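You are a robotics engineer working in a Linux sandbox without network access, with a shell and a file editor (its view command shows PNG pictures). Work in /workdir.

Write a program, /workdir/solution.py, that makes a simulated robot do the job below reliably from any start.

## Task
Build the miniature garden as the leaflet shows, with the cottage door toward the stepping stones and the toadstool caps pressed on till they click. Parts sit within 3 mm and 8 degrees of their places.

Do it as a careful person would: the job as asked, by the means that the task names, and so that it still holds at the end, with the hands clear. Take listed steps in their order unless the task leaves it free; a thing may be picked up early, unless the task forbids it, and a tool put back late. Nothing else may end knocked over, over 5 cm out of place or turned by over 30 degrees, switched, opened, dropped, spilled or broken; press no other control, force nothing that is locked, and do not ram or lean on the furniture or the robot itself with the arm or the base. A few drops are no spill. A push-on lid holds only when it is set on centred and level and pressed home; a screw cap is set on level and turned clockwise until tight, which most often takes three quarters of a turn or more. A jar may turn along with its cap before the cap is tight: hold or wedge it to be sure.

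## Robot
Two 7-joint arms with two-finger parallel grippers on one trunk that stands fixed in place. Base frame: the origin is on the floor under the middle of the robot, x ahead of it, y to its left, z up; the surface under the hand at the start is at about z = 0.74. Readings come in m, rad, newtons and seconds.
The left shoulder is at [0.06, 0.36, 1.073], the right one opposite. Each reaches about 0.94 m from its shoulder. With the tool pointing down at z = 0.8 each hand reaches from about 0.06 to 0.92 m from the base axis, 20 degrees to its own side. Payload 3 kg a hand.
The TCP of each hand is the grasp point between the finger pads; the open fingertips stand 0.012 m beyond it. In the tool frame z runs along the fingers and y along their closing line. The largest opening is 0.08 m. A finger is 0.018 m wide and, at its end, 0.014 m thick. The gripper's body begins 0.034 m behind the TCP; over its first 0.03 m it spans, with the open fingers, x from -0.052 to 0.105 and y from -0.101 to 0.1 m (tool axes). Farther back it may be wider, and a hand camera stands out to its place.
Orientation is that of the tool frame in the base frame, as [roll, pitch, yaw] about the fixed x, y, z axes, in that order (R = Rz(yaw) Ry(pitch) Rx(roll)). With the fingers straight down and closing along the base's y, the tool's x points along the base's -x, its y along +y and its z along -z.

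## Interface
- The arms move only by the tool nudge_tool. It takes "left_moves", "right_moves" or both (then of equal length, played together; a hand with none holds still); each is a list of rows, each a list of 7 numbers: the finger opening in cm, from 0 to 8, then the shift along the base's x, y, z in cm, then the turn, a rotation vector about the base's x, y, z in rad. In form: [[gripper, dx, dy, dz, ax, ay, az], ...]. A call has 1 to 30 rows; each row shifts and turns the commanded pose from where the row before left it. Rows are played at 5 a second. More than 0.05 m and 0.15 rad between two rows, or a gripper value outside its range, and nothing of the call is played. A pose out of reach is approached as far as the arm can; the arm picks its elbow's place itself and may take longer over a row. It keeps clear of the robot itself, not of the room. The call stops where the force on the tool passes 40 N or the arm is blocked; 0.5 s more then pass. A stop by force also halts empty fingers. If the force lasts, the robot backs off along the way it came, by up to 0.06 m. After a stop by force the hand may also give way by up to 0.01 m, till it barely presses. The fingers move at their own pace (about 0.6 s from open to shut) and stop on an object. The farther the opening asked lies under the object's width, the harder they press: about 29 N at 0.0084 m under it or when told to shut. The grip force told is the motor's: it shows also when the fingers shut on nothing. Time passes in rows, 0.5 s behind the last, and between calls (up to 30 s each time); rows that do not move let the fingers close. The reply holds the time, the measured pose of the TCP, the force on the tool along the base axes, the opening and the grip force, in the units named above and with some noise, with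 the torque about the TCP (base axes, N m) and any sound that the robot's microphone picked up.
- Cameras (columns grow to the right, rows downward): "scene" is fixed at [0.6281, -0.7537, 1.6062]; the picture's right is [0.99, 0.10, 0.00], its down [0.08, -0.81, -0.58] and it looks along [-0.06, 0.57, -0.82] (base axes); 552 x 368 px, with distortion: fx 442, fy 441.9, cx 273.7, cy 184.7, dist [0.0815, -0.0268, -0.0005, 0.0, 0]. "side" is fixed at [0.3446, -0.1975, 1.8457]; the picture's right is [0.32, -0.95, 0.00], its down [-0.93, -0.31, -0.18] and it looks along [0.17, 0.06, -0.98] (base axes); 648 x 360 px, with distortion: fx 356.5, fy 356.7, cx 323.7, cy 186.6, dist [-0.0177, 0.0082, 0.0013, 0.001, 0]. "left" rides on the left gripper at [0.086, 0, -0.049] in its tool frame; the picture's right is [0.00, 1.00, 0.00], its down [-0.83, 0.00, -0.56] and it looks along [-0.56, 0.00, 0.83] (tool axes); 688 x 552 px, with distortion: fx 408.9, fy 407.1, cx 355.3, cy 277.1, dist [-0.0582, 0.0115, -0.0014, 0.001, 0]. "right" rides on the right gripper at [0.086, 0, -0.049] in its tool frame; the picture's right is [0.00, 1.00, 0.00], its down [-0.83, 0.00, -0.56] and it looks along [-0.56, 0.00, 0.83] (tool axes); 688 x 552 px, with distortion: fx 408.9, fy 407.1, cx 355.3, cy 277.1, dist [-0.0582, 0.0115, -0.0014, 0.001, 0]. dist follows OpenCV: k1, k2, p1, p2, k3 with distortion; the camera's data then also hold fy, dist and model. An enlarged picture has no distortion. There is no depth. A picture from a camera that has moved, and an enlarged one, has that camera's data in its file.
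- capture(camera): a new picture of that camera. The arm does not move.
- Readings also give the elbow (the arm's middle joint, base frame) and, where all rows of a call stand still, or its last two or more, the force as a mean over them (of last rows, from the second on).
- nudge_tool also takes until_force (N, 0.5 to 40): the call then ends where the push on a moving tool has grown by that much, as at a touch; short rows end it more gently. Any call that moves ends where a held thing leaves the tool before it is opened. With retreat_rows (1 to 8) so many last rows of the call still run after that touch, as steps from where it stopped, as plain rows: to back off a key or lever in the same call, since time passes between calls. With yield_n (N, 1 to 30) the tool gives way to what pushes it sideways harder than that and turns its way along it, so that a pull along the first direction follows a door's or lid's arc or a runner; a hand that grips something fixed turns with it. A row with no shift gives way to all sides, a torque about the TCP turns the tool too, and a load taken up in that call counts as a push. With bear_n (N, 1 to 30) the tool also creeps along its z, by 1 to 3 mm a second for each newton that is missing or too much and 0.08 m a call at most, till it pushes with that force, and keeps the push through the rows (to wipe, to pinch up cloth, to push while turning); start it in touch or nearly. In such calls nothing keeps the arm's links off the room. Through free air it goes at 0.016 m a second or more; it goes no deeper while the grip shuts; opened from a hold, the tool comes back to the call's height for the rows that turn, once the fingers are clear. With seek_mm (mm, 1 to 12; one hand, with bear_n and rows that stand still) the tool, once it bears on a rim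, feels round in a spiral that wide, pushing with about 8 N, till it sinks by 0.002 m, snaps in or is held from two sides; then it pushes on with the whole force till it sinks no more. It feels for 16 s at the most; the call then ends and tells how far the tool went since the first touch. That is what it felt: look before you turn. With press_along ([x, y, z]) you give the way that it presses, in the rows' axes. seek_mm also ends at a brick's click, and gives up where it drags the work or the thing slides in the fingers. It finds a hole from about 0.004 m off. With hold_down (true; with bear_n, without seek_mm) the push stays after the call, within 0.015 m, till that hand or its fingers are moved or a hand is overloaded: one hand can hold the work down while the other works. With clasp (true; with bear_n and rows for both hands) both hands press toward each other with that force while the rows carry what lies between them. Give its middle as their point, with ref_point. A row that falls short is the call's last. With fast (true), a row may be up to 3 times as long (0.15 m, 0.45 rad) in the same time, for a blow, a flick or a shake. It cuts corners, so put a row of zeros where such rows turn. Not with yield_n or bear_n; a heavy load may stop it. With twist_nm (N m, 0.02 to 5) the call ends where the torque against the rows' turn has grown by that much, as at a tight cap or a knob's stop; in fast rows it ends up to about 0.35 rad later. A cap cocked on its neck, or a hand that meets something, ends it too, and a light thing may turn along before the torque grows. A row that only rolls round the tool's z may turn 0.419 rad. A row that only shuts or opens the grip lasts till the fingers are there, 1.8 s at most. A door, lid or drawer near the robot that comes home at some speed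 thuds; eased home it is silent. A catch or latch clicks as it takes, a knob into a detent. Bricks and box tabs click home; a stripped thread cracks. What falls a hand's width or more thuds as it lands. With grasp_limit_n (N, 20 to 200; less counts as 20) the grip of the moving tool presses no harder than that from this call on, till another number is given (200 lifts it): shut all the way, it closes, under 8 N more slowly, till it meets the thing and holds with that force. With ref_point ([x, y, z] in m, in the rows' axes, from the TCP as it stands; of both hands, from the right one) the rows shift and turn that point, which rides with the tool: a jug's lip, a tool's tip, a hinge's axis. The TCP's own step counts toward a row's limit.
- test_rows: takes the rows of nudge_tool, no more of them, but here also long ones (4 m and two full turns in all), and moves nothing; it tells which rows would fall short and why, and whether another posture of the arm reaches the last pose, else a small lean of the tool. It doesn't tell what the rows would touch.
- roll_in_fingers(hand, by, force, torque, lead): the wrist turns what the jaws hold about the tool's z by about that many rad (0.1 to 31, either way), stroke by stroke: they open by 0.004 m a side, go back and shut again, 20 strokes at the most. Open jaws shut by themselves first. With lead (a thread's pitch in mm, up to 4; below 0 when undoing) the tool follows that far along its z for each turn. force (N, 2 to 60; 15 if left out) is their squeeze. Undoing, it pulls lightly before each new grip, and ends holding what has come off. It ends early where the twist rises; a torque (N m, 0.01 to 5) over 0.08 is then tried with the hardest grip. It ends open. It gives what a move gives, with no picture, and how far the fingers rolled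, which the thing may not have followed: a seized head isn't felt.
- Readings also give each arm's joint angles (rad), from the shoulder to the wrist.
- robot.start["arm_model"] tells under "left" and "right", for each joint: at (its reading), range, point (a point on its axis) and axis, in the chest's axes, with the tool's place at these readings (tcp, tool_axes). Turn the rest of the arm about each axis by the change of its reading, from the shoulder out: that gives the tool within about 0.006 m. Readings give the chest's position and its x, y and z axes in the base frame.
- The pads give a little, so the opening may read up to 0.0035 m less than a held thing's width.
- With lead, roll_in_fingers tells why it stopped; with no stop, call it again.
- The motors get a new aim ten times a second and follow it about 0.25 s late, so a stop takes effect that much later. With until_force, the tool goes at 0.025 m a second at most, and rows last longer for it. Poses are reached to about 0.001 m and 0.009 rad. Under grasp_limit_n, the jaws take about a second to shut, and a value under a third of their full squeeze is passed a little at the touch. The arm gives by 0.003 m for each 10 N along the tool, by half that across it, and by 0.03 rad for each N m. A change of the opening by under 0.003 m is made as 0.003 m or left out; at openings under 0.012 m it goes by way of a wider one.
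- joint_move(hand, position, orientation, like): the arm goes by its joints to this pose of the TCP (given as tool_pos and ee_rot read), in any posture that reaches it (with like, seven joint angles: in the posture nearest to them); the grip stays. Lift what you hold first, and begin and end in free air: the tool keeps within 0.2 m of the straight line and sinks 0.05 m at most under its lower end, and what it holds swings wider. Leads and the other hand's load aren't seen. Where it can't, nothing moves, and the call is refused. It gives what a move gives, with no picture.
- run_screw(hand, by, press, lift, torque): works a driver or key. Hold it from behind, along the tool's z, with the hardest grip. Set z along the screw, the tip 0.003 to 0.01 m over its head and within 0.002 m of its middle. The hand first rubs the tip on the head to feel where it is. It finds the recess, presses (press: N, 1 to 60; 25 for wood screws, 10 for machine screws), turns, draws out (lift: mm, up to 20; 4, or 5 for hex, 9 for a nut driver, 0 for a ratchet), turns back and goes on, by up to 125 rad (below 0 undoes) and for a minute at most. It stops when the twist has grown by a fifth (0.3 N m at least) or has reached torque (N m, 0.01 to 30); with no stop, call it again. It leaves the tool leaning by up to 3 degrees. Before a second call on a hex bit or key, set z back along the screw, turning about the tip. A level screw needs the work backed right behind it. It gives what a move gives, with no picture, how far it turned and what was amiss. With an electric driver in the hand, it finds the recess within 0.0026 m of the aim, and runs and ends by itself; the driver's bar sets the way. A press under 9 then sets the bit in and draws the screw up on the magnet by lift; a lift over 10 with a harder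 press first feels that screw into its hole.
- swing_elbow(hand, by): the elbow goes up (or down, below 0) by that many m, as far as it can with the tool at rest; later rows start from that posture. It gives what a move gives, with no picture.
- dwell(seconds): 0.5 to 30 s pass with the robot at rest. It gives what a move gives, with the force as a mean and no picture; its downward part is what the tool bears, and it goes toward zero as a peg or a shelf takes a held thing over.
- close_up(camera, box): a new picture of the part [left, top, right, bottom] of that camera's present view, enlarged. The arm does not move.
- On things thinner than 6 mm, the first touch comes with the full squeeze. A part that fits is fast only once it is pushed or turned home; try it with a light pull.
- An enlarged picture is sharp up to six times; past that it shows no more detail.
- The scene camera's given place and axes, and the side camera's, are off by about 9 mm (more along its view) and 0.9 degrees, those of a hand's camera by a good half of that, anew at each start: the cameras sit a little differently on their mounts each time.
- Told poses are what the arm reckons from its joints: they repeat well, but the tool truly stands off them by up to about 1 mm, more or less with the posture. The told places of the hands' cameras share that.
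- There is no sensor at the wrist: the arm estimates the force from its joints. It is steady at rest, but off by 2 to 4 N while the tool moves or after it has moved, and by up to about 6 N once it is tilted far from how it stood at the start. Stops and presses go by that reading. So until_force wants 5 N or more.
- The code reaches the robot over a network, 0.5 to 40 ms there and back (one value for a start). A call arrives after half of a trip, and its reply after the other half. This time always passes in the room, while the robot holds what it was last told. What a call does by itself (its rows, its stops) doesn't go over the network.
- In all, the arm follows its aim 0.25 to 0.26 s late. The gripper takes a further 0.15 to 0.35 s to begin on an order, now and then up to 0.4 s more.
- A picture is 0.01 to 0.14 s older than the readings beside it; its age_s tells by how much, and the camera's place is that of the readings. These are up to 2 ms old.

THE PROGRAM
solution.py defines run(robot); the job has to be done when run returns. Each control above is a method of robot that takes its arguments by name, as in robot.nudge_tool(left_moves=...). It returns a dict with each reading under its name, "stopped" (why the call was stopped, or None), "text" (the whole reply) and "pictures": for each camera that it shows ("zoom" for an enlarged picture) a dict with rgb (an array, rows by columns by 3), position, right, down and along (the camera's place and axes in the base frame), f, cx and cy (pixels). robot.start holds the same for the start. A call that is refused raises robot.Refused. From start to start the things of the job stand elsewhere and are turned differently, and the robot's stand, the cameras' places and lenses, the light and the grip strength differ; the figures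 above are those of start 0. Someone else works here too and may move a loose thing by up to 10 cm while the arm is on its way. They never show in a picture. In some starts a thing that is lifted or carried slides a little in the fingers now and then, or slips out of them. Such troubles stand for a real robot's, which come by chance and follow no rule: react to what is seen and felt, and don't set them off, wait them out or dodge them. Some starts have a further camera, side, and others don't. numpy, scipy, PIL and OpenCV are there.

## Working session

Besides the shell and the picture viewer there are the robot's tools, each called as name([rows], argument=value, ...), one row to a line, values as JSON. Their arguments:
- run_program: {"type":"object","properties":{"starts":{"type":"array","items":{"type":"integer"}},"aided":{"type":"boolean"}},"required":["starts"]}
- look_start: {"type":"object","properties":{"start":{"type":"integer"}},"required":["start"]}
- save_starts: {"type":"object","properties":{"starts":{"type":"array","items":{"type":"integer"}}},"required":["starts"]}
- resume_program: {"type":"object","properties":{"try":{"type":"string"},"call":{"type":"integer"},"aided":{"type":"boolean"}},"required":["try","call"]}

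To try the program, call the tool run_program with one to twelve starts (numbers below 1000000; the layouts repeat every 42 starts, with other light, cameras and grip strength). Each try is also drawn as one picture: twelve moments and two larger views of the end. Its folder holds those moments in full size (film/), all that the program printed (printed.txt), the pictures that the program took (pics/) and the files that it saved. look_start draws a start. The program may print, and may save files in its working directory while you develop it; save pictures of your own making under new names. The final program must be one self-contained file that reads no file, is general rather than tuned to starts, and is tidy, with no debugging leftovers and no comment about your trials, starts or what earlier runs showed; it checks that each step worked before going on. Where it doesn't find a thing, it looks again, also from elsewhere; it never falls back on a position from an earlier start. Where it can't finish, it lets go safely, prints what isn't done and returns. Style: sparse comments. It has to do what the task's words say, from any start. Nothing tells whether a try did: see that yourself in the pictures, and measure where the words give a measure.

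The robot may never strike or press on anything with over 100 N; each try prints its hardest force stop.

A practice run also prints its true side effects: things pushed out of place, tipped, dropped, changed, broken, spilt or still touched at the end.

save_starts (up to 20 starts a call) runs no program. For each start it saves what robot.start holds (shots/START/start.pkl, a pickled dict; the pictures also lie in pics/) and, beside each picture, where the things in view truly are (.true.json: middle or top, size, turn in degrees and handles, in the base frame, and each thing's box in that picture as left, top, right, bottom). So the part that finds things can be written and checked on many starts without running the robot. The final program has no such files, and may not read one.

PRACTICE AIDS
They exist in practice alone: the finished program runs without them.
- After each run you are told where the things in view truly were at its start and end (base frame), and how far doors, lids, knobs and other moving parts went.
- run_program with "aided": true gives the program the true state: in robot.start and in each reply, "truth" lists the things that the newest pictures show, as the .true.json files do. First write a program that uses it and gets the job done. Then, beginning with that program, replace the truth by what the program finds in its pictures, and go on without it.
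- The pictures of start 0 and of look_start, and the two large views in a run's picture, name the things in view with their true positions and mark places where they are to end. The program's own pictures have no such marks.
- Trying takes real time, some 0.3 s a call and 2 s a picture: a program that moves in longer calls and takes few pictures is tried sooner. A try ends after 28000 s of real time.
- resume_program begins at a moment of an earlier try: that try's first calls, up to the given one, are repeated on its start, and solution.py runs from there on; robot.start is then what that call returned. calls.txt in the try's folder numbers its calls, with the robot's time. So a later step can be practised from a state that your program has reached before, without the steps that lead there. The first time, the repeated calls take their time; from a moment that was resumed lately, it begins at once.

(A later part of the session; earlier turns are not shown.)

```bash
cd /workdir && cat src/a_geom.py src/b_kit.py src/c_view.py src/d_arm.py
```

```text
"""Builds the miniature garden. All lengths are in mm; poses are 4 x 4 matrices in the robot's base frame."""
import contextlib
import itertools

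import cv2
import numpy as np
from scipy.ndimage import binary_erosion, binary_opening, label, maximum_filter1d
from scipy.spatial import ConvexHull, cKDTree
from scipy.spatial.transform import Rotation

rad, deg, norm = np.radians, np.degrees, np.linalg.norm
UP = np.array([0.0, 0.0, 1.0])


# ---------------------------------------------------------------- geometry

def turn(vector):
    return Rotation.from_rotvec(np.array(vector, float)).as_matrix()


def turn_of(matrix):
    return Rotation.from_matrix(matrix[:3, :3]).as_rotvec()


def pose(place=(0, 0, 0), rot=None, yaw=0.0):
    T = np.eye(4)
    T[:3, :3] = turn(UP * yaw) if rot is None else rot
    T[:3, 3] = place
    return T


def inv(T):
    return pose(-T[:3, :3].T @ T[:3, 3], T[:3, :3].T)


def carry(T, points):
    return np.asarray(points, float) @ T[:3, :3].T + T[:3, 3]


def shifted(T, by):
    return pose(T[:3, 3] + by, T[:3, :3])


def twisted(T, twist, about):
    R = turn(twist[3:])
    return pose(about + R @ (T[:3, 3] - about) + twist[:3], R @ T[:3, :3])


def yaw_of(T):
    return np.arctan2(T[1, 0] - T[0, 1], T[0, 0] + T[1, 1])


def tilt_of(T):
    return np.arccos(np.clip(T[2, 2], -1, 1))


def wrap(angle, period=2 * np.pi):
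    return (angle + period / 2) % period - period / 2


def unit(v):
    return v / np.maximum(norm(v, axis=-1, keepdims=True), 1e-12)


class Solid:
    """A convex body of one material."""

    def __init__(self, points, material):
        self.points, self.material = np.array(points, float), material
        hull = ConvexHull(self.points)
        eq = hull.equations
        self.planes = eq[np.unique(eq.round(4), axis=0, return_index=True)[1]]
        a, k = np.nonzero(hull.neighbors > np.arange(len(eq))[:, None])
        b = hull.neighbors[a, k]
        ends = np.c_[hull.simplices[a, (k + 1) % 3], hull.simplices[a, (k + 2) % 3]]
        bent = (eq[a, :3] * eq[b, :3]).sum(1) < 0.99999
        self.ends, self.sides = ends[bent], np.stack([eq[a[bent]], eq[b[bent]]], 1)


class Shape:
    """A rigid thing made of convex solids."""

    def __init__(self, solids):
        self.solids = solids
        self.points = np.vstack([s.points for s in solids])
        self.low, self.high = self.points.min(0), self.points.max(0)
        self.middle = (self.low + self.high) / 2
        self.radius = norm(self.points - self.middle, axis=1).max()
        self.planes = np.vstack([s.planes for s in solids])
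        self.first = np.cumsum([0] + [len(s.planes) for s in solids[:-1]])
        offsets = np.cumsum([0] + [len(s.points) for s in solids[:-1]])
        self.ends = np.vstack([s.ends + o for s, o in zip(solids, offsets)])
        self.sides = np.vstack([s.sides for s in solids])
        self.materials = np.array([s.material for s in solids])

    def cast(self, origin, rays):
        """Depth, solid and normal where unit rays first meet the shape."""
        depth, solid, normal = np.full(len(rays), np.inf), np.full(len(rays), -1), np.zeros((len(rays), 3))
        near = np.nonzero(norm(np.cross(rays, self.middle - origin), axis=1) < self.radius)[0]
        if len(near):
            slope = rays[near] @ self.planes[:, :3].T
            t = -(self.planes[:, :3] @ origin + self.planes[:, 3]) / np.where(abs(slope) < 1e-9, 1e-9, slope)
            entry = np.where(slope < -1e-9, t, -np.inf)
            enter = np.maximum.reduceat(entry, self.first, axis=1)
            leave = np.minimum.reduceat(np.where(slope < -1e-9, np.inf, t), self.first, axis=1)
            enter[(enter > leave) | (enter < 0)] = np.inf
            depth[near] = enter.min(1)
            met = np.isfinite(depth[near])
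            solid[near[met]] = enter[met].argmin(1)
            normal[near[met]] = self.planes[(entry[met] == depth[near[met], None]).argmax(1), :3]
        return depth, solid, normal

    def distance(self, points):
        """A lower bound of the points' distances from the shape, negative inside."""
        return np.maximum.reduceat(points @ self.planes[:, :3].T + self.planes[:, 3], self.first, axis=1).min(1)


def box(xs, ys, zs, material):
    return Solid(list(itertools.product(xs, ys, zs)), material)


def pm(half, middle=0.0):
    return middle - half, middle + half


def ring(r, z, n=32, phase=0.0):
    a = phase + np.arange(n) * 2 * np.pi / n
    return np.c_[r * np.cos(a), r * np.sin(a), np.full(n, z)]


def lathe(profile, material, n=32, phase=0.0):
    return Solid(np.vstack([ring(r, z, n, phase) for r, z in profile]), material)


def square(profile, material):
    return lathe([(w / np.sqrt(2), z) for w, z in profile], material, 4, np.pi / 4)


def prism(outline, span, axis, material):
    return Solid([np.insert(np.array(p, float), axis, s) for p in outline for s in span], material)


# ---------------------------------------------------------------- the kit

LAWN, FLOOR = 17.0, 10.0
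HOLES = [(-94, 45), (-92, -15), (58, 22), (104, -20)]
SLOTS = [(-20, 40, 49, 41), (35, -40, 67, 27), (-88, -66, 57, 13), (92, 66, 57, 13)]
STONES = [(-20, 8), (-26, -8), (-22, -24), (-12, -39)]
BUSHES = [(22, 68, 12), (-41, -69, 12), (108, -64, 15)]


def scalloped(profile, material):
    rings = [(ring(out, z, 12), ring(dent, z, 12, np.pi / 12), z) for out, dent, z in profile]
    return [Solid([p for out, dent, z in rings for p in (out[k], dent[k], dent[k - 1], (0, 0, z))], material)
            for k in range(12)]


def cottage_solids():
    arch = [(-10 + 7 * np.cos(a), 31.3 + 4.5 * np.sin(a)) for a in np.linspace(0, np.pi, 7)]
    solids = [box(pm(24), pm(20), (1, 12), "grey"), box(pm(23), pm(19), (0, 1), "grey"),
              prism([(-17, 12), (-3, 12)] + arch, (-20.6, -20), 1, "door"),
              box(pm(6, 11), (-20.5, -20), (26, 38.5), "yellow")]
    for s in (-1, 1):
        solids += [box(pm(23.95), (s * 19.95, s * 16.4), (12, 51.7), "cream"),
                   box((s * 23.95, s * 20.4), pm(19.95), (12, 51.7), "cream"),
                   box((s * 24, s * 24.5), pm(6), (26, 38.5), "yellow")]
    return solids


def roof_solids():
    gable = [(-25, 7.1), (25, 7.1), (-25, 11), (25, 11), (0, 30.9)]
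    solids = [box(pm(20), pm(16), (0, 7.1), "tile")]
    for s in (-1, 1):
        solids += [prism(gable, (s * 5.75, s * 26.95), 0, "tile"),
                   prism([(s * 25, 7.1), (s * 25, 11), (s * 5.75, 7.1), (s * 5.75, 26.3)], pm(5.75), 0, "tile")]
    return solids


def bridge_solids():
    def rail(x):
        return 33.5 - 6.5 * (x / 27) ** 2

    def deck(x):
        return 20.4 - 9.4 * (x / 33) ** 2

    planks, rails = np.linspace(-33, 33, 10), np.linspace(-28.3, 28.3, 7)
    solids = [box(pm(33), pm(13), (1, 7.5), "blue"), box(pm(32), pm(12), (0, 1), "blue")]
    solids += [prism([(x, deck(x) - d) for x in ends for d in (0, 2.6)], pm(13), 1, "plank")
               for ends in zip(planks, planks[1:])]
    for y in pm(11.5):
        solids += [box(pm(1.45, x), pm(1.45, y), (deck(x) - 1, rail(x)), "rail") for x in (-26, -9, 9, 26)]
        solids += [Solid([(x, y + u, rail(x) + v) for x in ends for u, v, _ in ring(1.55, 0, 10)], "rail")
                   for ends in zip(rails, rails[1:])]
    return solids


def fence_solids():
    solids = [box(pm(28), pm(6), (1, 7.5), "grass"), box(pm(27), pm(5), (0, 1), "grass")]
    solids += [prism([(x - 3, 7.5), (x + 3, 7.5), (x - 3, 33.5), (x + 3, 33.5), (x, 37.4)], pm(1.9), 1, "white")
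               for x in (np.arange(6) - 2.5) * 9.6]
    return solids + [box(pm(24), pm(0.9), pm(1.5, z), "white") for z in (15, 28)]


class Kind:
    """A kind of part.

    period: the turn after which it looks the same (0: round); keyed: whether its turn matters in the garden.
    entry: how far it sinks from first touch to its seat.
    grips: (directions of the closing line in degrees, width, height of the pads, least height of the fingertips,
    shifts across, penalty).
    """

    def __init__(self, name, solids, period, keyed, entry, grips):
        self.name, self.shape, self.keyed, self.entry, self.grips = name, Shape(solids), keyed, entry, grips
        self.period = rad(period)
        self.cloud = skin(self.shape, 4.0)
        self.span = norm(self.shape.points[:, :2], axis=1).max()
        cells = np.mgrid[tuple(slice(a + 0.7, b, 1.5) for a, b in zip(self.shape.low, self.shape.high))].reshape(3, -1).T
        self.weight = cells[self.shape.distance(cells) < 0].mean(0)
        self.tipping = np.arctan2(self.shape.points[self.shape.points[:, 2] < 0.1, 1].max(), self.weight[2])

    def edges(self, eye):
        return outline(self.shape, eye, 0.8)

    def bounds(self, margin):
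        return np.c_[self.shape.low - margin, self.shape.high + margin]

    def play(self, T, slack):
        """How far a loose part at T may be off in each of its six freedoms, if it is slack mm off along the table."""
        swing = min(slack / self.span, 0.15)
        if tilt_of(T) < 0.01:
            return slack, slack, 0.3, 1e-4, 1e-4, swing if self.period else 1e-4
        return slack, slack, 0.7, 0.03, 0.03, swing

    def turns(self):
        """The turns about its axis with which it may be set in."""
        return np.arange(0, 6.28, self.period if self.keyed else rad(10))

    def rests(self):
        """The poses other than upright in which it can lie on a level floor, its middle over the origin."""
        planes, found = Solid(self.shape.points, "").planes, {}
        for plane in sorted(planes, key=lambda p: -p[:3] @ self.weight - p[3]):
            foot = self.weight - plane[:3] * (plane[:3] @ self.weight + plane[3])
            side = np.arctan2(plane[1], plane[0]) % self.period if self.keyed and abs(plane[2]) < 0.95 else 0
            key = round(np.arccos(-plane[2]) / 0.5), round(side / 0.8) % max(round(self.period / 0.8), 1)
            if key[0] and key not in found and (planes[:, :3] @ foot + planes[:, 3]).max() < 0.05:
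                R = Rotation.align_vectors([-UP], [plane[:3]])[0].as_matrix()
                found[key] = pose((*(-R @ self.shape.middle)[:2], -plane[3]), R)
        return list(found.values())


def skin(shape, spacing):
    """Points spread over the convex hull of a shape."""
    points = [shape.points[ConvexHull(shape.points).vertices]]
    for a, b, c in shape.points[ConvexHull(shape.points).simplices]:
        n = int(max(norm(b - a), norm(c - a), norm(c - b)) / spacing * 2) + 1
        u, v = np.nonzero(np.add.outer(np.arange(n + 1), np.arange(n + 1)) <= n)
        points.append(a + np.outer(u, b - a) / n + np.outer(v, c - a) / n)
    points = np.vstack(points)
    return points[np.unique((points / spacing).round(), axis=0, return_index=True)[1]]


ANY, SQUARE, ACROSS, ALONG = range(0, 360, 10), range(0, 360, 90), (90, 270), (0, 180)
TRUNK = Kind("fir trunk", [lathe([(7, 0), (8, 1), (8, 8), (7.5, 30)], "bark"),
                           lathe([(4, 30), (4, 66), (2.5, 68)], "bark")],
             0, False, 7.5, [(ANY, 8, 41, 32, (0,), 0)])
COTTAGE = Kind("cottage", cottage_solids(), 360, True, 7.5,
               [(ACROSS, 40, 30, 9, (0,), 0), (ALONG, 48, 30, 9, (0,), 0.3),
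                (ACROSS, 40, 41, 9, (0,), 1.5), (ALONG, 48, 43, 9, (0,), 1.5)])
TIER = Kind("lower fir tier", scalloped([(26.9, 25.1, 0), (26.9, 25.1, 8.8), (12, 12, 23.8)], "darkfir")
            + [lathe([(4.5, 23), (4.5, 23.82)], "black")],
            30, False, 38, [(range(15, 360, 30), 52, 10.5, 2, (0,), 0)])
ROOF = Kind("cottage roof", roof_solids(), 180, True, 7,
            [(ALONG, 54, 13, 3, (0,), 0), (ALONG, 54, 19, 3, (0,), 1.5), (ACROSS, 50, 11.5, 3, (0,), 3)])
TOP = Kind("fir top", scalloped([(19.65, 18.5, 0), (19.65, 18.6, 8.3), (10.4, 10.2, 20)], "fir")
           + [lathe([(10.4, 20), (0.1, 41.8)], "fir", 24)],
           30, False, 14, [(range(15, 360, 30), 38, 10.5, 2, (0,), 0)])
CHIMNEY = Kind("chimney", [square([(8.6, 0), (10.6, 1), (10.6, 29.1)], "grey"),
                           square([(14, 29.1), (14, 37.7)], "stone"), lathe([(3.8, 37), (3.8, 37.8)], "black")],
               90, True, 16, [(SQUARE, 14, 28, 19, (0,), 0)])
LAMP = Kind("lamp post", [lathe([(7, 0), (8, 1), (8, 9), (3, 14)], "black"), lathe([(3, 14), (3, 44.5)], "black"),
                          square([(12.6, 44.5), (12.6, 58)], "yellow"), square([(14.9, 58), (2.8, 66)], "black")],
            90, True, 7.5, [(SQUARE, 13, 46, 30, (0,), 0)])
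BRIDGE = Kind("footbridge", bridge_solids(), 180, True, 7.5,
              [(ACROSS, 26, 21, 10, (0,), 0), (ACROSS, 26, 26.5, 10, (0,), 1), (ALONG, 66, 9, 0, (0,), 10)])
FENCE = Kind("picket fence", fence_solids(), 180, True, 7.5,
             [(ACROSS, 4, 19, 10, (0, -19, 19), 0), (ACROSS, 4, 26, 10, (0, -19, 19), 1.5),
              (ALONG, 54, 20, 10, (0,), 3), (ALONG, 54, 25, 10, (0,), 5), (ALONG, 56, 8, -0.5, (0,), 10)])
STEM = Kind("toadstool stem", [lathe([(7, 0), (8, 1), (8, 9)], "cream"), lathe([(8, 9), (8.5, 14.3), (6, 28)], "cream"),
                               lathe([(3, 28), (3, 33), (1.8, 34.8)], "cream")],
            0, False, 7.5, [(ANY, 17, 18.5, 9.5, (0,), 0)])
CAP = Kind("toadstool cap", [lathe([(16, 0), (16, 8.8), (14.2, 12), (11.1, 15.3), (6, 17.6), (0.5, 18.5)], "red")],
           0, False, 7, [(ANY, 32, 10.5, 2, (0,), 0)])

# The leaflet's order: kind, seat in the base's frame, and the earlier step that it rests on.
STEPS = [(TRUNK, (-94, 45, FLOOR), None), (COTTAGE, (-20, 40, FLOOR), None),
         (TIER, (-94, 45, 40), 0), (ROOF, (-20, 40, 55), 1),
         (TOP, (-94, 45, 64), 0), (CHIMNEY, (-20, 40, 70), 3),
         (LAMP, (104, -20, FLOOR), None), (BRIDGE, (35, -40, FLOOR), None),
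         (FENCE, (-88, -66, FLOOR), None), (FENCE, (92, 66, FLOOR), None),
         (STEM, (-92, -15, FLOOR), None), (STEM, (58, 22, FLOOR), None),
         (CAP, (-92, -15, 38), 10), (CAP, (58, 22, 38), 11)]
TOPMOST = [step for step, (_, (x, y, _), _) in enumerate(STEPS) if all(s[:2] != (x, y) for _, s, _ in STEPS[step + 1:])]
KINDS = list(dict.fromkeys(kind for kind, _, _ in STEPS))

SLAB = Shape([box(pm(130), pm(85), (0, LAWN), "grass")])
SHRUBS = Shape([Solid(np.vstack([ring(r + 1, LAWN, 10), ring(r, LAWN + 7, 10), ring(r / 2, LAWN + 11, 10)]) + (x, y, 0),
                      "grass") for x, y, r in BUSHES])
BASE_CLOUD = np.vstack([ring(r * k, LAWN + h, 10) + (x, y, 0) for x, y, r in BUSHES for k, h in ((1, 1), (0.5, 6))])

# The leaflet's frame: on the table under the middle of its front edge, x pointing behind it.
BOARD = Shape([prism([(0, 5), (4, 2.5), (148.5, 262.2), (152.5, 259.7)], pm(210), 1, "white")])
STAND = Shape([box((2, 200), pm(210), (0, 4), "white"), prism([(4, 4), (200, 4), (120, 205)], pm(8), 1, "white")])
LEAFLET_CLOUD = np.vstack([skin(Shape([s]), 8.0) for s in BOARD.solids + STAND.solids])


# ---------------------------------------------------------------- pictures

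class View:
    """A picture without distortion, with the pose of its camera."""

    def __init__(self, picture, mount=np.eye(4), offset=0):
< truncated lines 323-557 >
...the right tool's frame (x, y, z ranges); a finger's y counts outward from its pad's face.
FINGER = np.array([[pm(9), (0, 14), (-5, 12)], [pm(10), (8, 21), (-14, -5)], [pm(10.5), (13, 26.5), (-34, -14)]])
BODY = np.array([[pm(21), pm(103), (-60, -34)], [pm(27), pm(105), (-128, -60)], [(-53, -20), pm(18), (-81, -43)],
                 [(78, 112), pm(14), (-81, -46)], [(20, 85), pm(7), (-98, -66)],
                 [pm(46), pm(33), (-260, -90)], [pm(33), pm(46), (-260, -90)], [pm(30), (-92, 0), (-158, -110)]])


def hand_rot(yaw, pitch=0.0, roll=0.0):
    """Fingers down, turned by yaw; pitch swings them about their closing line, toward the camera's side if above 0."""
    return turn(UP * yaw) @ turn((roll, 0, 0)) @ turn((0, pitch, 0)) @ DOWN


def corners(boxes):
    return np.array([p for b in boxes for p in itertools.product(*b)], float)


def box_distance(points, boxes):
    best = np.full(points[0].shape, np.inf, np.float32)
    for b in np.asarray(boxes, np.float32):
        squared = sum(np.maximum(abs(p - (lo + hi) / 2) - (hi - lo) / 2, 0) ** 2 for p, (lo, hi) in zip(points, b))
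        np.minimum(best, squared, out=best)
    return np.sqrt(best)


def hand_distance(points, opening, boxes):
    """The least distance of points in the tool's frame from the fingers and the boxes."""
    x, y, z = points.T.astype(np.float32)
    return min(box_distance((x, y, z), boxes).min(), box_distance((x, abs(y) - np.float32(opening / 2), z), FINGER).min())


def hand_cloud(opening, boxes):
    """Points spread over the fingers and the boxes."""
    finger = FINGER + [[0], [opening / 2], [0]]
    pieces = [(b, 3.0) for b in (*finger, *finger * [[1], [-1], [1]])] + [(b, 8.0) for b in boxes]
    return np.vstack([skin(Shape([box(*b, "")]), spacing) for b, spacing in pieces])


def fingertips(tools, opening):
    """The corners of both fingertips, for each tool pose."""
    tools = np.array(tools)
    tips = corners([[pm(8), (0, 14), (-5, 12)]]) + np.multiply.outer(np.broadcast_to(opening, len(tools)), [[0, 0.5, 0]])
    return np.hstack([tips, tips * (1, -1, 1)]) @ tools[:, :3, :3].transpose(0, 2, 1) + tools[:, None, :3, 3]


def fingers_shape(opening, swell=0.0):
    half, solids = opening / 2, []
    for s in (-1, 1):
        solids += [box(pm(9 + swell), (s * (half - swell), s * (half + 14.5 + swell)), (-5.5 - swell, 12.3 + swell), "black"),
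                   prism([(s * (half + y), z) for y, z in ((7 - swell, -4), (15 + swell, -4), (19 - swell, -23),
                                                           (27 + swell, -23))], pm(10.5 + swell), 0, "white"),
                   box(pm(10.5 + swell), (s * (half + 13 - swell), s * (half + 27 + swell)), (-36, -22), "white")]
    return Shape(solids)


class Chain:
    """The kinematics of one arm, for many poses at once."""

    def __init__(self, model, chest):
        self.rest, self.limits = np.array(model["at"]), np.array(model["range"])
        self.points = carry(chest, np.array(model["point"]) * 1000)
        self.axes = unit(np.array(model["axis"])) @ chest[:3, :3].T
        axes = Rotation.from_matrix(np.array(model["tool_axes"]).T).as_matrix()
        self.tool = chest @ pose(np.array(model["tcp"]) * 1000, axes)
        self.shoulder, self.sense = self.points[0], np.sign(self.axes[0, 2])
        self.body = np.sort(BODY * [[1], [self.sense], [1]])

    def forward(self, q):
        R, t = np.tile(np.eye(3), (len(q), 1, 1)), np.zeros((len(q), 3))
        points, axes = [], []
        for point, axis, angle in zip(self.points, self.axes, (q - self.rest).T):
            points.append(R @ point + t)
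            axes.append(R @ axis)
            R = R @ turn(np.outer(angle, axis))
            t = points[-1] - R @ point
        return R @ self.tool[:3, :3], R @ self.tool[:3, 3] + t, np.stack(points, 1), np.stack(axes, 1)

    def split(self, tools):
        """Bearing from the shoulder, lean of the tool, and its turn as the last joint would have to make it."""
        wrist = tools[:, :3, 3] - 210 * tools[:, :3, 2] - self.shoulder
        bearing = np.arctan2(wrist[:, 1], wrist[:, 0])
        z = tools[:, :3, 2]
        lean = unit(np.cross(-UP, z)) * np.arccos(np.clip(-z[:, 2:], -1, 1))
        x = np.einsum("nji,nj->ni", turn(lean), tools[:, :3, 0])
        middle = bearing - self.sense * self.limits[6].mean()
        return bearing, lean, middle + wrap(np.arctan2(-x[:, 1], -x[:, 0]) - middle)

    def solve(self, tools):
        """Joint angles with the elbow up, and how far they stay from the limits and from a straight elbow or wrist."""
        bearing, _, yaw = self.split(tools)
        q = np.tile([0, 0.4, 0, 1.8, 0, 0.9, 0], (len(tools), 1))
        q[:, 0], q[:, 6] = self.sense * bearing, self.sense * (bearing - yaw)
        ease = np.array([1, 1, 0.15, 1, 1, 1, 1])
        for _ in range(25):
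            R, p, points, axes = self.forward(q)
            miss = np.c_[(tools[:, :3, 3] - p) / 300, Rotation.from_matrix(tools[:, :3, :3] @ R.transpose(0, 2, 1)).as_rotvec()]
            J = np.concatenate([np.cross(axes, p[:, None] - points) / 300, axes], 2) * ease[:, None]
            step = ease * (J @ np.linalg.solve(J.transpose(0, 2, 1) @ J + 1e-3 * np.eye(6), miss[..., None]))[..., 0]
            q += step / np.maximum(1, abs(step).max(1, keepdims=True) / 0.4)
            q[:, 3] = np.maximum(q[:, 3], 0.5)
        slack = np.minimum(q - self.limits[:, 0], self.limits[:, 1] - q).min(1) - 0.08
        slack = np.min([slack, q[:, 3] - 0.58, 2 * (q[:, 5] * np.cos(q[:, 4]) - 0.12)], axis=0)
        return q, np.where(norm(miss, axis=1) < 0.004, slack, -1)

    def balls(self, q):
        """Centres of the balls, 55 mm in radius, that cover the wrist and the forearm."""
        _, _, points, axes = self.forward(q)
        wrist, elbow, side = points[:, 5], points[:, 3], axes[:, 5]
        along = [wrist + (elbow - wrist) * k for k in (0, 0.2, 0.4)]
        return np.stack([*(p + s * side for p in along for s in (0, 65 * self.sense)), elbow, (wrist + elbow) / 2], 1)

    def between(self, a, b, spacing, angle):
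        """Poses from a (left out) to b, turning the way round that the last joint allows."""
        _, lean, yaw = self.split(np.array([a, b]))
        swing = abs(yaw[1] - yaw[0]) + norm(lean[1] - lean[0])
        n = int(max(norm(b[:3, 3] - a[:3, 3]) / spacing, swing / angle)) + 1
        return [pose(a[:3, 3] + k * (b[:3, 3] - a[:3, 3]),
                     turn(lean[0] + k * (lean[1] - lean[0])) @ hand_rot(yaw[0] + k * (yaw[1] - yaw[0])))
                for k in np.arange(1, n + 1) / n]


class Mishap(Exception):
    """Something is not as planned; the step is begun again. where: a place that needs a fresh look."""

    def __init__(self, what, where=None):
        super().__init__(what)
        self.where = where


class Arm:
    """One arm with its hand and camera.

    aim is the commanded pose, tool the measured one, trail the way by which it came from free air; held is the pose
    of the part in the tool's frame; offset takes what the arm tells into the frame that both arms share.
    """

    def __init__(self, robot, side):
        start = robot.start
        chest = pose(np.array(start["chest position"]) * 1000, np.array(start["chest axes"]).T)
        self.robot, self.side, self.sign = robot, side, 1 if side == "left" else -1
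        self.chain = Chain(start["arm_model"][side], chest)
        self.rest = pose((600, 560 * self.sign, 1100), hand_rot(0))
        self.mount, self.offset, self.bias, self.grip = np.eye(4), np.zeros(3), np.zeros(3), 80.0
        self.part, self.grasp, self.held, self.attitude, self.heard = None, None, None, None, ""
        self.read(start)
        self.aim, self.trail = self.tool, []

    def read(self, reply):
        rot = Rotation.from_euler("xyz", reply[self.side + "_ee_rot"]).as_matrix()
        self.tool = pose(np.array(reply[self.side + "_tool_pos"]) * 1000 + self.bias, rot)
        self.opening = reply[self.side + "_opening"] * 1000
        self.force = np.array(reply[self.side + "_ft_force"])
        self.joints = np.array(reply[self.side + "_joint angles"])
        self.elbow = np.array(reply[self.side + "_elbow"]) * 1000
        self.heard += str(reply.get("heard", ""))

    def bearing(self, place):
        return np.arctan2(*(place - self.chain.shoulder)[1::-1])

    def rebias(self, by):
        self.bias, self.tool, self.aim = self.bias + by, shifted(self.tool, by), shifted(self.aim, by)

    def play(self, poses, grip=None, **options):
        """Moves through the poses, one row each; returns why it was stopped, or None."""
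        self.grip = self.grip if grip is None else grip
        for first in range(0, len(poses), 30):
            way = [self.aim, *poses[first:first + 30]]
            rows = [[self.grip / 10, *(b[:3, 3] - a[:3, 3]) / 10, *turn_of(b @ inv(a))] for a, b in zip(way, way[1:])]
            reply = self.robot.nudge_tool(**{self.side + "_moves": np.array(rows).tolist()}, **options)
            self.read(reply)
            self.aim = way[-1]
            if reply["stopped"] or norm(self.aim[:3, 3] - self.tool[:3, 3]) > 14:
                note("stopped", reply["stopped"], self.force, self.opening)
                self.aim = self.tool
                return reply["stopped"] or "fell short"
        return None

    def settle(self):
        """Takes part of what is left between aim and tool in free air as drift of the aim."""
        gap = np.r_[self.tool[:3, 3] - self.aim[:3, 3], turn_of(self.tool @ inv(self.aim))]
        self.aim = twisted(self.aim, gap * (0.3 if norm(gap[:3]) < 2 else 1), self.aim[:3, 3])

    def raise_elbow(self):
        """Brings the arm back toward the posture for which its way is planned."""
        q, _ = self.chain.solve(self.tool[None])
        if norm(self.chain.forward(q)[2][0, 3] - self.elbow) > 70:
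            note("swing", self.joints, q[0])
            self.read(self.robot.swing_elbow(hand=self.side, by=0.2))
            self.aim = self.tool
            self.play([self.aim] * 2)

    def line(self, *goals, step=12, grip=None, **options):
        poses, last = [], self.aim
        for goal in goals:
            poses += [last] * bool(poses) + self.chain.between(last, goal, step, 0.06)
            last = goal
        return self.play(poses + [last] * (not options), grip, **options)

    def glide(self, *goals, **options):
        stopped = self.line(*goals, **options)
        if stopped:
            raise Mishap(f"the {self.side} arm was stopped: {stopped}", self.tool[:3, 3])
        self.settle()

    def enter(self, goal, grip=None):
        """Goes on into a narrow place."""
        self.glide(goal, step=12 if grip else 5, grip=grip, **({} if grip else {"until_force": 10}))
        self.trail.append(goal)

    def bear(self, goal, force, step=2):
        """Goes toward the goal till the hand pushes with the force."""
        stopped = self.line(goal, step=step, until_force=force)
        if self.part is not None and (self.opening < 1.5 or "left the tool" in str(stopped)):
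            raise Mishap(f"the {self.part.kind.name} left the hand")

    def set_grip(self, grip):
        return self.play([self.aim] * 5, grip)

    def load(self):
        """The box in the tool's frame that the held part fills."""
        if self.part is None:
            return None
        points = carry(self.held, self.part.kind.cloud)
        return np.c_[points.min(0), points.max(0)]

    def cloud(self):
        """Points spread over the hand, its load and the forearm."""
        boxes = self.chain.body if self.part is None else [*self.chain.body, self.load()]
        sphere = np.vstack([ring(55 * np.cos(a), 55 * np.sin(a), 16) for a in np.linspace(-1.4, 1.4, 8)])
        balls = self.chain.balls(self.joints[None])[0]
        return np.vstack([carry(self.tool, hand_cloud(self.opening, boxes)), *(balls[:, None] + sphere)])

    def parked(self):
        return norm(self.aim - self.rest) < 20

    def look(self, points=None):
        """A picture from the hand's camera, enlarged round the points if there are any."""
        if points is None:
            picture = self.robot.capture(camera=self.side)["pictures"][self.side]
        else:
            lens = View(self.robot.start["pictures"][self.side])
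            lens.T = self.tool @ LENS @ self.mount
            pixels = np.clip(lens.project(points), 0, lens.size)
            half = lens.size / 2 * np.clip((np.ptp(pixels, axis=0) / lens.size).max() * 1.1, 0.17, 1)
            middle = np.clip((pixels.min(0) + pixels.max(0)) / 2, half, lens.size - half)
            frame = np.r_[middle - half, middle + half].astype(int).tolist()
            picture = self.robot.close_up(camera=self.side, box=frame)["pictures"]["zoom"]
        view = View(picture, self.mount, self.offset)
        view.tool = view.told @ inv(LENS)
        view.blockers = [(fingers_shape(max(self.opening, 0), 1.0 if self.mount[:3, 3].any() else 5.0), view.tool)]
        if self.part is not None:
            view.blockers.append((self.part.kind.shape, view.tool @ self.held))
        if norm(view.tool[:3, 3] - self.tool[:3, 3]) < 2:
            self.rebias(view.tool[:3, 3] - self.tool[:3, 3])
        return view

    def find_load(self):
        """Sees how the part sits between the fingers, where it may have slid and swung; returns whether it was found."""
        kind, now = self.part.kind, self.tool @ self.held
        around = carry(now, corners([kind.bounds(4)]))
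        view = self.look(around)
        share, held = self.fit_load(view, [(0, 0)], 1)
        if share < 0.86:
            view = self.look(np.vstack([carry(now, corners([kind.bounds(12)])), around - UP * 28]))
            guesses = itertools.product((0, 8, 16, 24), (0, -0.25, 0.25, -0.5, 0.5, -0.8, 0.8))
            near, far = self.fit_load(view, [(0, 0)], 1), self.fit_load(view, guesses, 2)
            share, held = far if far[0] > near[0] + 0.03 else near
        T = view.tool @ held
        note("held", held[:3, 3] - self.held[:3, 3], deg(turn_of(held @ inv(self.held))), "tilt", deg(tilt_of(T)), share, views=[view], part=(kind, T))
        if share > 0.65:
            self.held = held
        return share > 0.65

    def fit_load(self, view, guesses, slack):
        """The best fit, as share and pose in the tool's frame, from guesses of how far the part slid and swung."""
        kind, pads, results = self.part.kind, carry(view.tool, (0, 0, PAD_AHEAD)), []
        spread = np.array([1.5 * slack, 0.5, slack, 0.01, 0.04 * slack, 0.015])
        del view.blockers[1:]
        for slide, swing in guesses:
            T = twisted(shifted(view.tool @ self.held, -UP * slide), np.r_[0, 0, 0, view.tool[:3, 1] * swing], pads)
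            T, share = fit([view], kind.edges, T, pads, kind.shape.radius, spread, view.tool[:3, :3])
            results.append((share, inv(view.tool) @ T))
            if share > 0.92:
                break
        return max(results, key=lambda result: result[0])
```

```bash
cd /workdir && cat src/c_view.py && head -12 src/d_arm.py
```

```text
# ---------------------------------------------------------------- pictures

class View:
    """A picture without distortion, with the pose of its camera."""

    def __init__(self, picture, mount=np.eye(4), offset=0):
        self.rgb, self.f = np.ascontiguousarray(picture["rgb"]), float(picture["f"])
        self.centre = np.array([picture["cx"], picture["cy"]], float)
        self.size = np.array(self.rgb.shape[1::-1])
        self.valid = np.ones(self.rgb.shape[:2], bool)
        if picture.get("dist") is not None:
            lens = [np.array([[self.f, 0, self.centre[0]], [0, fy, self.centre[1]], [0, 0, 1]])
                    for fy in (picture.get("fy", self.f), self.f)]
            u, v = cv2.initUndistortRectifyMap(lens[0], np.array(picture["dist"], float), None, lens[1],
                                               tuple(map(int, self.size)), cv2.CV_32FC1)
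            self.rgb = cv2.remap(self.rgb, u, v, cv2.INTER_CUBIC, borderMode=cv2.BORDER_REPLICATE)
            self.valid = (u > 0) & (v > 0) & (u < self.size[0] - 1) & (v < self.size[1] - 1)
        axes = np.array([picture["right"], picture["down"], picture["along"]], float).T
        self.told = pose(np.array(picture["position"]) * 1000 + offset, Rotation.from_matrix(axes).as_matrix())
        self.T = self.told @ mount
        self.blockers = []

    @property
    def eye(self):
        return self.T[:3, 3]

    def project(self, points):
        p = carry(inv(self.T), points)
        return p[..., :2] / np.maximum(p[..., 2:], 1.0) * self.f + self.centre

    def rays(self, pixels):
        p = (np.asarray(pixels, float) - self.centre) / self.f
        return unit(np.concatenate([p, np.ones_like(p[..., :1])], -1) @ self.T[:3, :3].T)

    def on_level(self, pixels, z):
        d = self.rays(pixels)
        return self.eye + d * (z - self.eye[2]) / np.minimum(d[..., 2:], -1e-3)

    def inside(self, pixels, margin=2):
        return ((pixels > margin) & (pixels < self.size - 1 - margin)).all(-1)

    def sample(self, image, pixels, border=cv2.BORDER_REPLICATE):
        q = pixels.astype(np.float32)
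        return cv2.remap(image, q[..., 0], q[..., 1], cv2.INTER_LINEAR, borderMode=border)

    def pixels(self):
        return np.stack(np.meshgrid(*map(np.arange, self.size)), -1)

    def covered(self, things, grow):
        """A mask of the pixels that show the things, grown by so many pixels."""
        rays = self.rays(self.pixels()[1::3, 1::3])
        mask = np.zeros(rays.shape[:2], np.uint8)
        for shape, T in things:
            depth = shape.cast(carry(inv(T), self.eye), rays.reshape(-1, 3) @ T[:3, :3])[0]
            mask |= np.isfinite(depth).reshape(mask.shape)
        mask = cv2.resize(mask, tuple(map(int, self.size)), interpolation=cv2.INTER_NEAREST)
        return cv2.dilate(mask, np.ones((2 * grow + 1,) * 2)) > 0

    def unhidden(self, points, others=()):
        rays, far = unit(points - self.eye), norm(points - self.eye, axis=1)
        seen = np.ones(len(points), bool)
        for shape, T in [*self.blockers, *others]:
            seen &= shape.cast(carry(inv(T), self.eye), rays @ T[:3, :3])[0] > far - 0.5
        return seen


def along_edges(a, b, spacing):
    """Evenly spread points on the segments a-b: their segments and fractions."""
    length = norm(b - a, axis=1)
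    total = np.cumsum(length)
    at = np.arange(spacing / 2, total[-1], spacing)
    k = np.searchsorted(total, at)
    return k, 1 - (total[k] - at) / length[k]


def outline(shape, eye, spacing):
    """Points and tangents of the edges of a shape that show from the eye."""
    front = shape.sides[..., :3] @ eye + shape.sides[..., 3] > 0
    sharp = (shape.sides[:, 0, :3] * shape.sides[:, 1, :3]).sum(1) < 0.75
    ends = shape.ends[(front[:, 0] != front[:, 1]) | (front.all(1) & sharp)]
    k, part = along_edges(shape.points[ends[:, 0]], shape.points[ends[:, 1]], spacing)
    a, b = shape.points[ends[k, 0]], shape.points[ends[k, 1]]
    points, tangents = a + (b - a) * part[:, None], unit(b - a)
    across = np.cross(unit(points - eye), tangents)
    far = norm(points - eye, axis=1)
    (d0, s0, n0), (d1, s1, n1) = [shape.cast(eye, unit(points + e * unit(across) - eye)) for e in (0.1, -0.1)]
    d0, d1 = np.minimum(d0 - far, 1e3), np.minimum(d1 - far, 1e3)
    differ = (shape.materials[s0] != shape.materials[s1]) | ((n0 * n1).sum(1) < 0.75) | (abs(d0 - d1) > 5)
    keep = differ & (abs(np.minimum(d0, d1)) < 5) & (norm(across, axis=1) > 0.3)
    return points[keep], tangents[keep], None


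def lawn_edges(filled=()):
    """The edges of the lawn, running with the grass on their left, as a function like outline."""
    def rectangle(x, y, a, b):
        return np.array([(-a, -b, 0), (-a, b, 0), (a, b, 0), (a, -b, 0)]) / 2 + (x, y, LAWN)

    loops = [rectangle(0, 0, 260, 170)[::-1]]
    loops += [ring(8.5, LAWN)[::-1] + (*hole, 0) for hole in HOLES if hole not in filled]
    loops += [rectangle(*slot) for slot in SLOTS if slot[:2] not in filled]
    a, b = np.vstack(loops), np.vstack([np.roll(loop, -1, 0) for loop in loops])
    k, part = along_edges(a, b, 2.0)
    points, tangents = a[k] + (b - a)[k] * part[:, None], unit(b - a)[k]
    return lambda eye: (points, tangents, np.array([-0.2, -1, 0]))


class Edges:
    """How strongly a picture changes across the edges of a model, at a range of offsets from them."""
    STEPS = 20

    def __init__(self, view, T, edges, reach, others=()):
        local, tangents, colour = edges(carry(inv(T), view.eye))
        points, tangents = carry(T, local), tangents @ T[:3, :3].T
        pixels = view.project(points)
        way = unit(view.project(points + 0.1 * tangents) - pixels)
        self.scale = view.f / np.median(carry(inv(view.T), points)[:, 2])
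        self.step = max(reach * self.scale / self.STEPS, 0.35)
        self.offsets = np.arange(-self.STEPS, self.STEPS + 1) * self.step
        keep = view.inside(pixels, 3) & view.unhidden(points, others)
        self.view, self.local, self.pixels, way = view, local[keep], pixels[keep], way[keep]
        self.normals = np.c_[-way[:, 1], way[:, 0]]
        self.strength, self.grain = np.zeros((len(way), len(self.offsets))), 1.0
        if not keep.any():
            return
        image = cv2.GaussianBlur(view.rgb.astype(np.float32), (0, 0), max(0.6, 0.7 * self.step))
        grid = self.pixels[:, None] + self.offsets[:, None] * self.normals[:, None]
        slide = max(1.0, 0.3 * self.scale) * way[:, None]
        profile = sum(view.sample(image, grid + s * slide) for s in (-1, 0, 1)) / 3
        change = np.gradient(profile, axis=1) * max(1.0, 1.0 / self.step)
        change *= 120 / (40 + profile.mean((1, 2), keepdims=True))
        self.strength = norm(change, axis=2) if colour is None else np.maximum(change @ colour, 0)
        self.grain = max(np.percentile(norm(change, axis=2), 30), 1.0)

    def trust(self, strength):
        return 1 - 1 / (1 + (strength / (3 * self.grain)) ** 2)

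    def matches(self, reach):
        """For each point the offset of the best edge within reach, and its weight."""
        s, reach = self.strength, max(reach * self.scale, 1.5)
        peak = np.zeros_like(s)
        peak[:, 1:-1] = s[:, 1:-1] * ((s[:, 1:-1] >= s[:, :-2]) & (s[:, 1:-1] > s[:, 2:]))
        k = (np.sqrt(peak) * np.exp(-(self.offsets / reach) ** 2) * (abs(self.offsets) <= reach)).argmax(1)
        rows, k = np.arange(len(s)), np.clip(k, 1, s.shape[1] - 2)
        a, b, c = s[rows, k - 1], s[rows, k], s[rows, k + 1]
        offset = self.offsets[k] + self.step * np.clip(0.5 * (a - c) / np.minimum(a - 2 * b + c, -1e-6), -0.5, 0.5)
        weight = self.trust(peak[rows, k]) * (abs(offset) <= reach)
        return offset, weight

    def jacobian(self, T, about):
        """Pixels across each edge per unit of twist of the model."""
        points = carry(T, self.local)
        p = carry(inv(self.view.T), points)
        g = np.c_[self.normals, -(self.normals * p[:, :2]).sum(1) / p[:, 2]] * self.view.f / p[:, 2:]
        g = g @ self.view.T[:3, :3].T
        return np.c_[g, np.cross(points - about, g)]


def robust_step(J, miss, weight, soft, stiffness, strain):
    """The least-squares step that pays little heed to outliers, held back by springs that are already strained."""
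    step = np.zeros(J.shape[1])
    for _ in range(5):
        w = weight / soft ** 2 / (1 + ((miss - J @ step) / soft) ** 2) / 8
        step = np.linalg.solve(J.T @ (J * w[:, None]) + np.diag(stiffness), J.T @ (w * miss) - stiffness * strain)
    return step


def fit(views, edges, T, about, radius, spread, axes=np.eye(3), others=()):
    """Refines a pose on the edges in the views; returns it with the share of the edges that were found.

    spread: how far off it may be, along and about the given axes through the point about.
    """
    basis = np.kron(np.eye(2), axes) * spread
    size = np.multiply(spread, [1, 1, 1, radius, radius, radius])

    def scan(u, span):
        now, grid = twisted(T, basis @ u, about), np.zeros((11 ** 3, 6))
        grid[:, np.argsort(-size)[:3]] = list(itertools.product(np.linspace(-span, span, 11), repeat=3))
        score, count = np.zeros(len(grid)), 1
        for view in views:
            found = Edges(view, now, edges, 1.4 * span * size.max(), others)
            some = np.arange(0, len(found.local), len(found.local) // 250 + 1)
            at = np.rint(grid @ (found.jacobian(now, about)[some] @ basis).T / found.step).astype(int) + Edges.STEPS
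            wide = maximum_filter1d(found.trust(found.strength[some]), 3)
            wide[:, [0, -1]] = 0
            score, count = score + wide[np.arange(len(some)), np.clip(at, 0, 2 * Edges.STEPS)].sum(1), count + len(some)
        return u + grid[np.argsort(0.005 * ((grid + u) ** 2).sum(1) - score / count)]

    def polish(u):
        for reach in (1.2, 0.8, 0.5):
            now = twisted(T, basis @ u, about)
            found = [Edges(view, now, edges, reach * 1.2, others) for view in views]
            miss, weight = np.hstack([f.matches(reach) for f in found])
            scale = np.concatenate([np.full(len(f.local), f.scale) for f in found])
            J = np.vstack([f.jacobian(now, about) for f in found]) @ basis
            step = robust_step(J, miss, weight, np.maximum(0.4, scale * reach / 4), np.ones(6), u)
            u = u + step
        near = abs(miss - J @ step) < np.maximum(0.9, 0.3 * scale)
        return (weight * near).sum() / (len(miss) + 5) - 0.004 * u @ u, (np.sqrt(weight) * near).sum() / (len(miss) + 5), u

    guesses, ranked = [np.zeros(6)], scan(np.zeros(6), 2.5)
    for _ in range(2):
        guesses.append(scan(ranked[0], 0.8)[0] if size.max() > 1.5 else ranked[0])
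        ranked = ranked[norm(ranked - ranked[0], axis=1) > 1.6]
    _, share, u = max(map(polish, guesses), key=lambda result: result[0])
    return twisted(T, basis @ u, about), share


def calibrate(views, seen, base, mount):
    """Finds how a hand's camera sits on its mount, together with the base's pose, from views of the empty base.

    seen: where the base appears to be in each view.
    """
    edges, moved = lawn_edges(), np.zeros(10)
    stiffness = 1 / np.array([50, 50, 10, 1, 5, 5, 12, 0.012, 0.012, 0.012]) ** 2
    found = [Edges(view, T, edges, 2.4, [(SHRUBS, T)]) for view, T in zip(views, seen)]
    for reach, soft in ((2, 10), (2, 3), (2, 1.5), (2, 1), (1.2, 0.6), (0.8, 0.4), (0.8, 0.4)):
        if soft <= 1:
            found = [Edges(view, base, edges, 1.2 * reach, [(SHRUBS, base)]) for view in views]
        rows = []
        for view, f in zip(views, found):
            miss, weight = f.matches(reach)
            miss += ((f.pixels - view.project(carry(base, f.local))) * f.normals).sum(1)
            camera = -f.jacobian(base, view.eye) @ np.kron(np.eye(2), view.T[:3, :3])
            rows.append(np.c_[f.jacobian(base, base[:3, 3])[:, [0, 1, 2, 5]], camera, miss, weight])
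        rows = np.vstack(rows)
        step = robust_step(rows[:, :10], rows[:, 10], rows[:, 11], soft, stiffness, moved)
        moved += step
        base = twisted(base, np.r_[step[:3], 0, 0, step[3]], base[:3, 3])
        mount = mount @ pose(step[4:7], turn(step[7:]))
        for view in views:
            view.T = view.told @ mount
    return base, mount, np.average(abs(rows[:, 10] - rows[:, :10] @ step) < 0.8, weights=rows[:, 11] + 0.1)


# ---------------------------------------------------------------- arms

DOWN = np.diag([-1.0, 1.0, -1.0])
LENS = pose((86.3, 0, -48.5), np.array([[0, 1, 0], [-0.8273, 0, -0.5618], [-0.5618, 0, 0.8273]]).T)
LENS[:3, :3] = Rotation.from_matrix(LENS[:3, :3]).as_matrix()
PAD_AHEAD = 3.6
# Boxes in the right tool's frame (x, y, z ranges); a finger's y counts outward from its pad's face.
FINGER = np.array([[pm(9), (0, 14), (-5, 12)], [pm(10), (8, 21), (-14, -5)], [pm(10.5), (13, 26.5), (-34, -14)]])
BODY = np.array([[pm(21), pm(103), (-60, -34)], [pm(27), pm(105), (-128, -60)], [(-53, -20), pm(18), (-81, -43)],
                 [(78, 112), pm(14), (-81, -46)], [(20, 85), pm(7), (-98, -66)],
```

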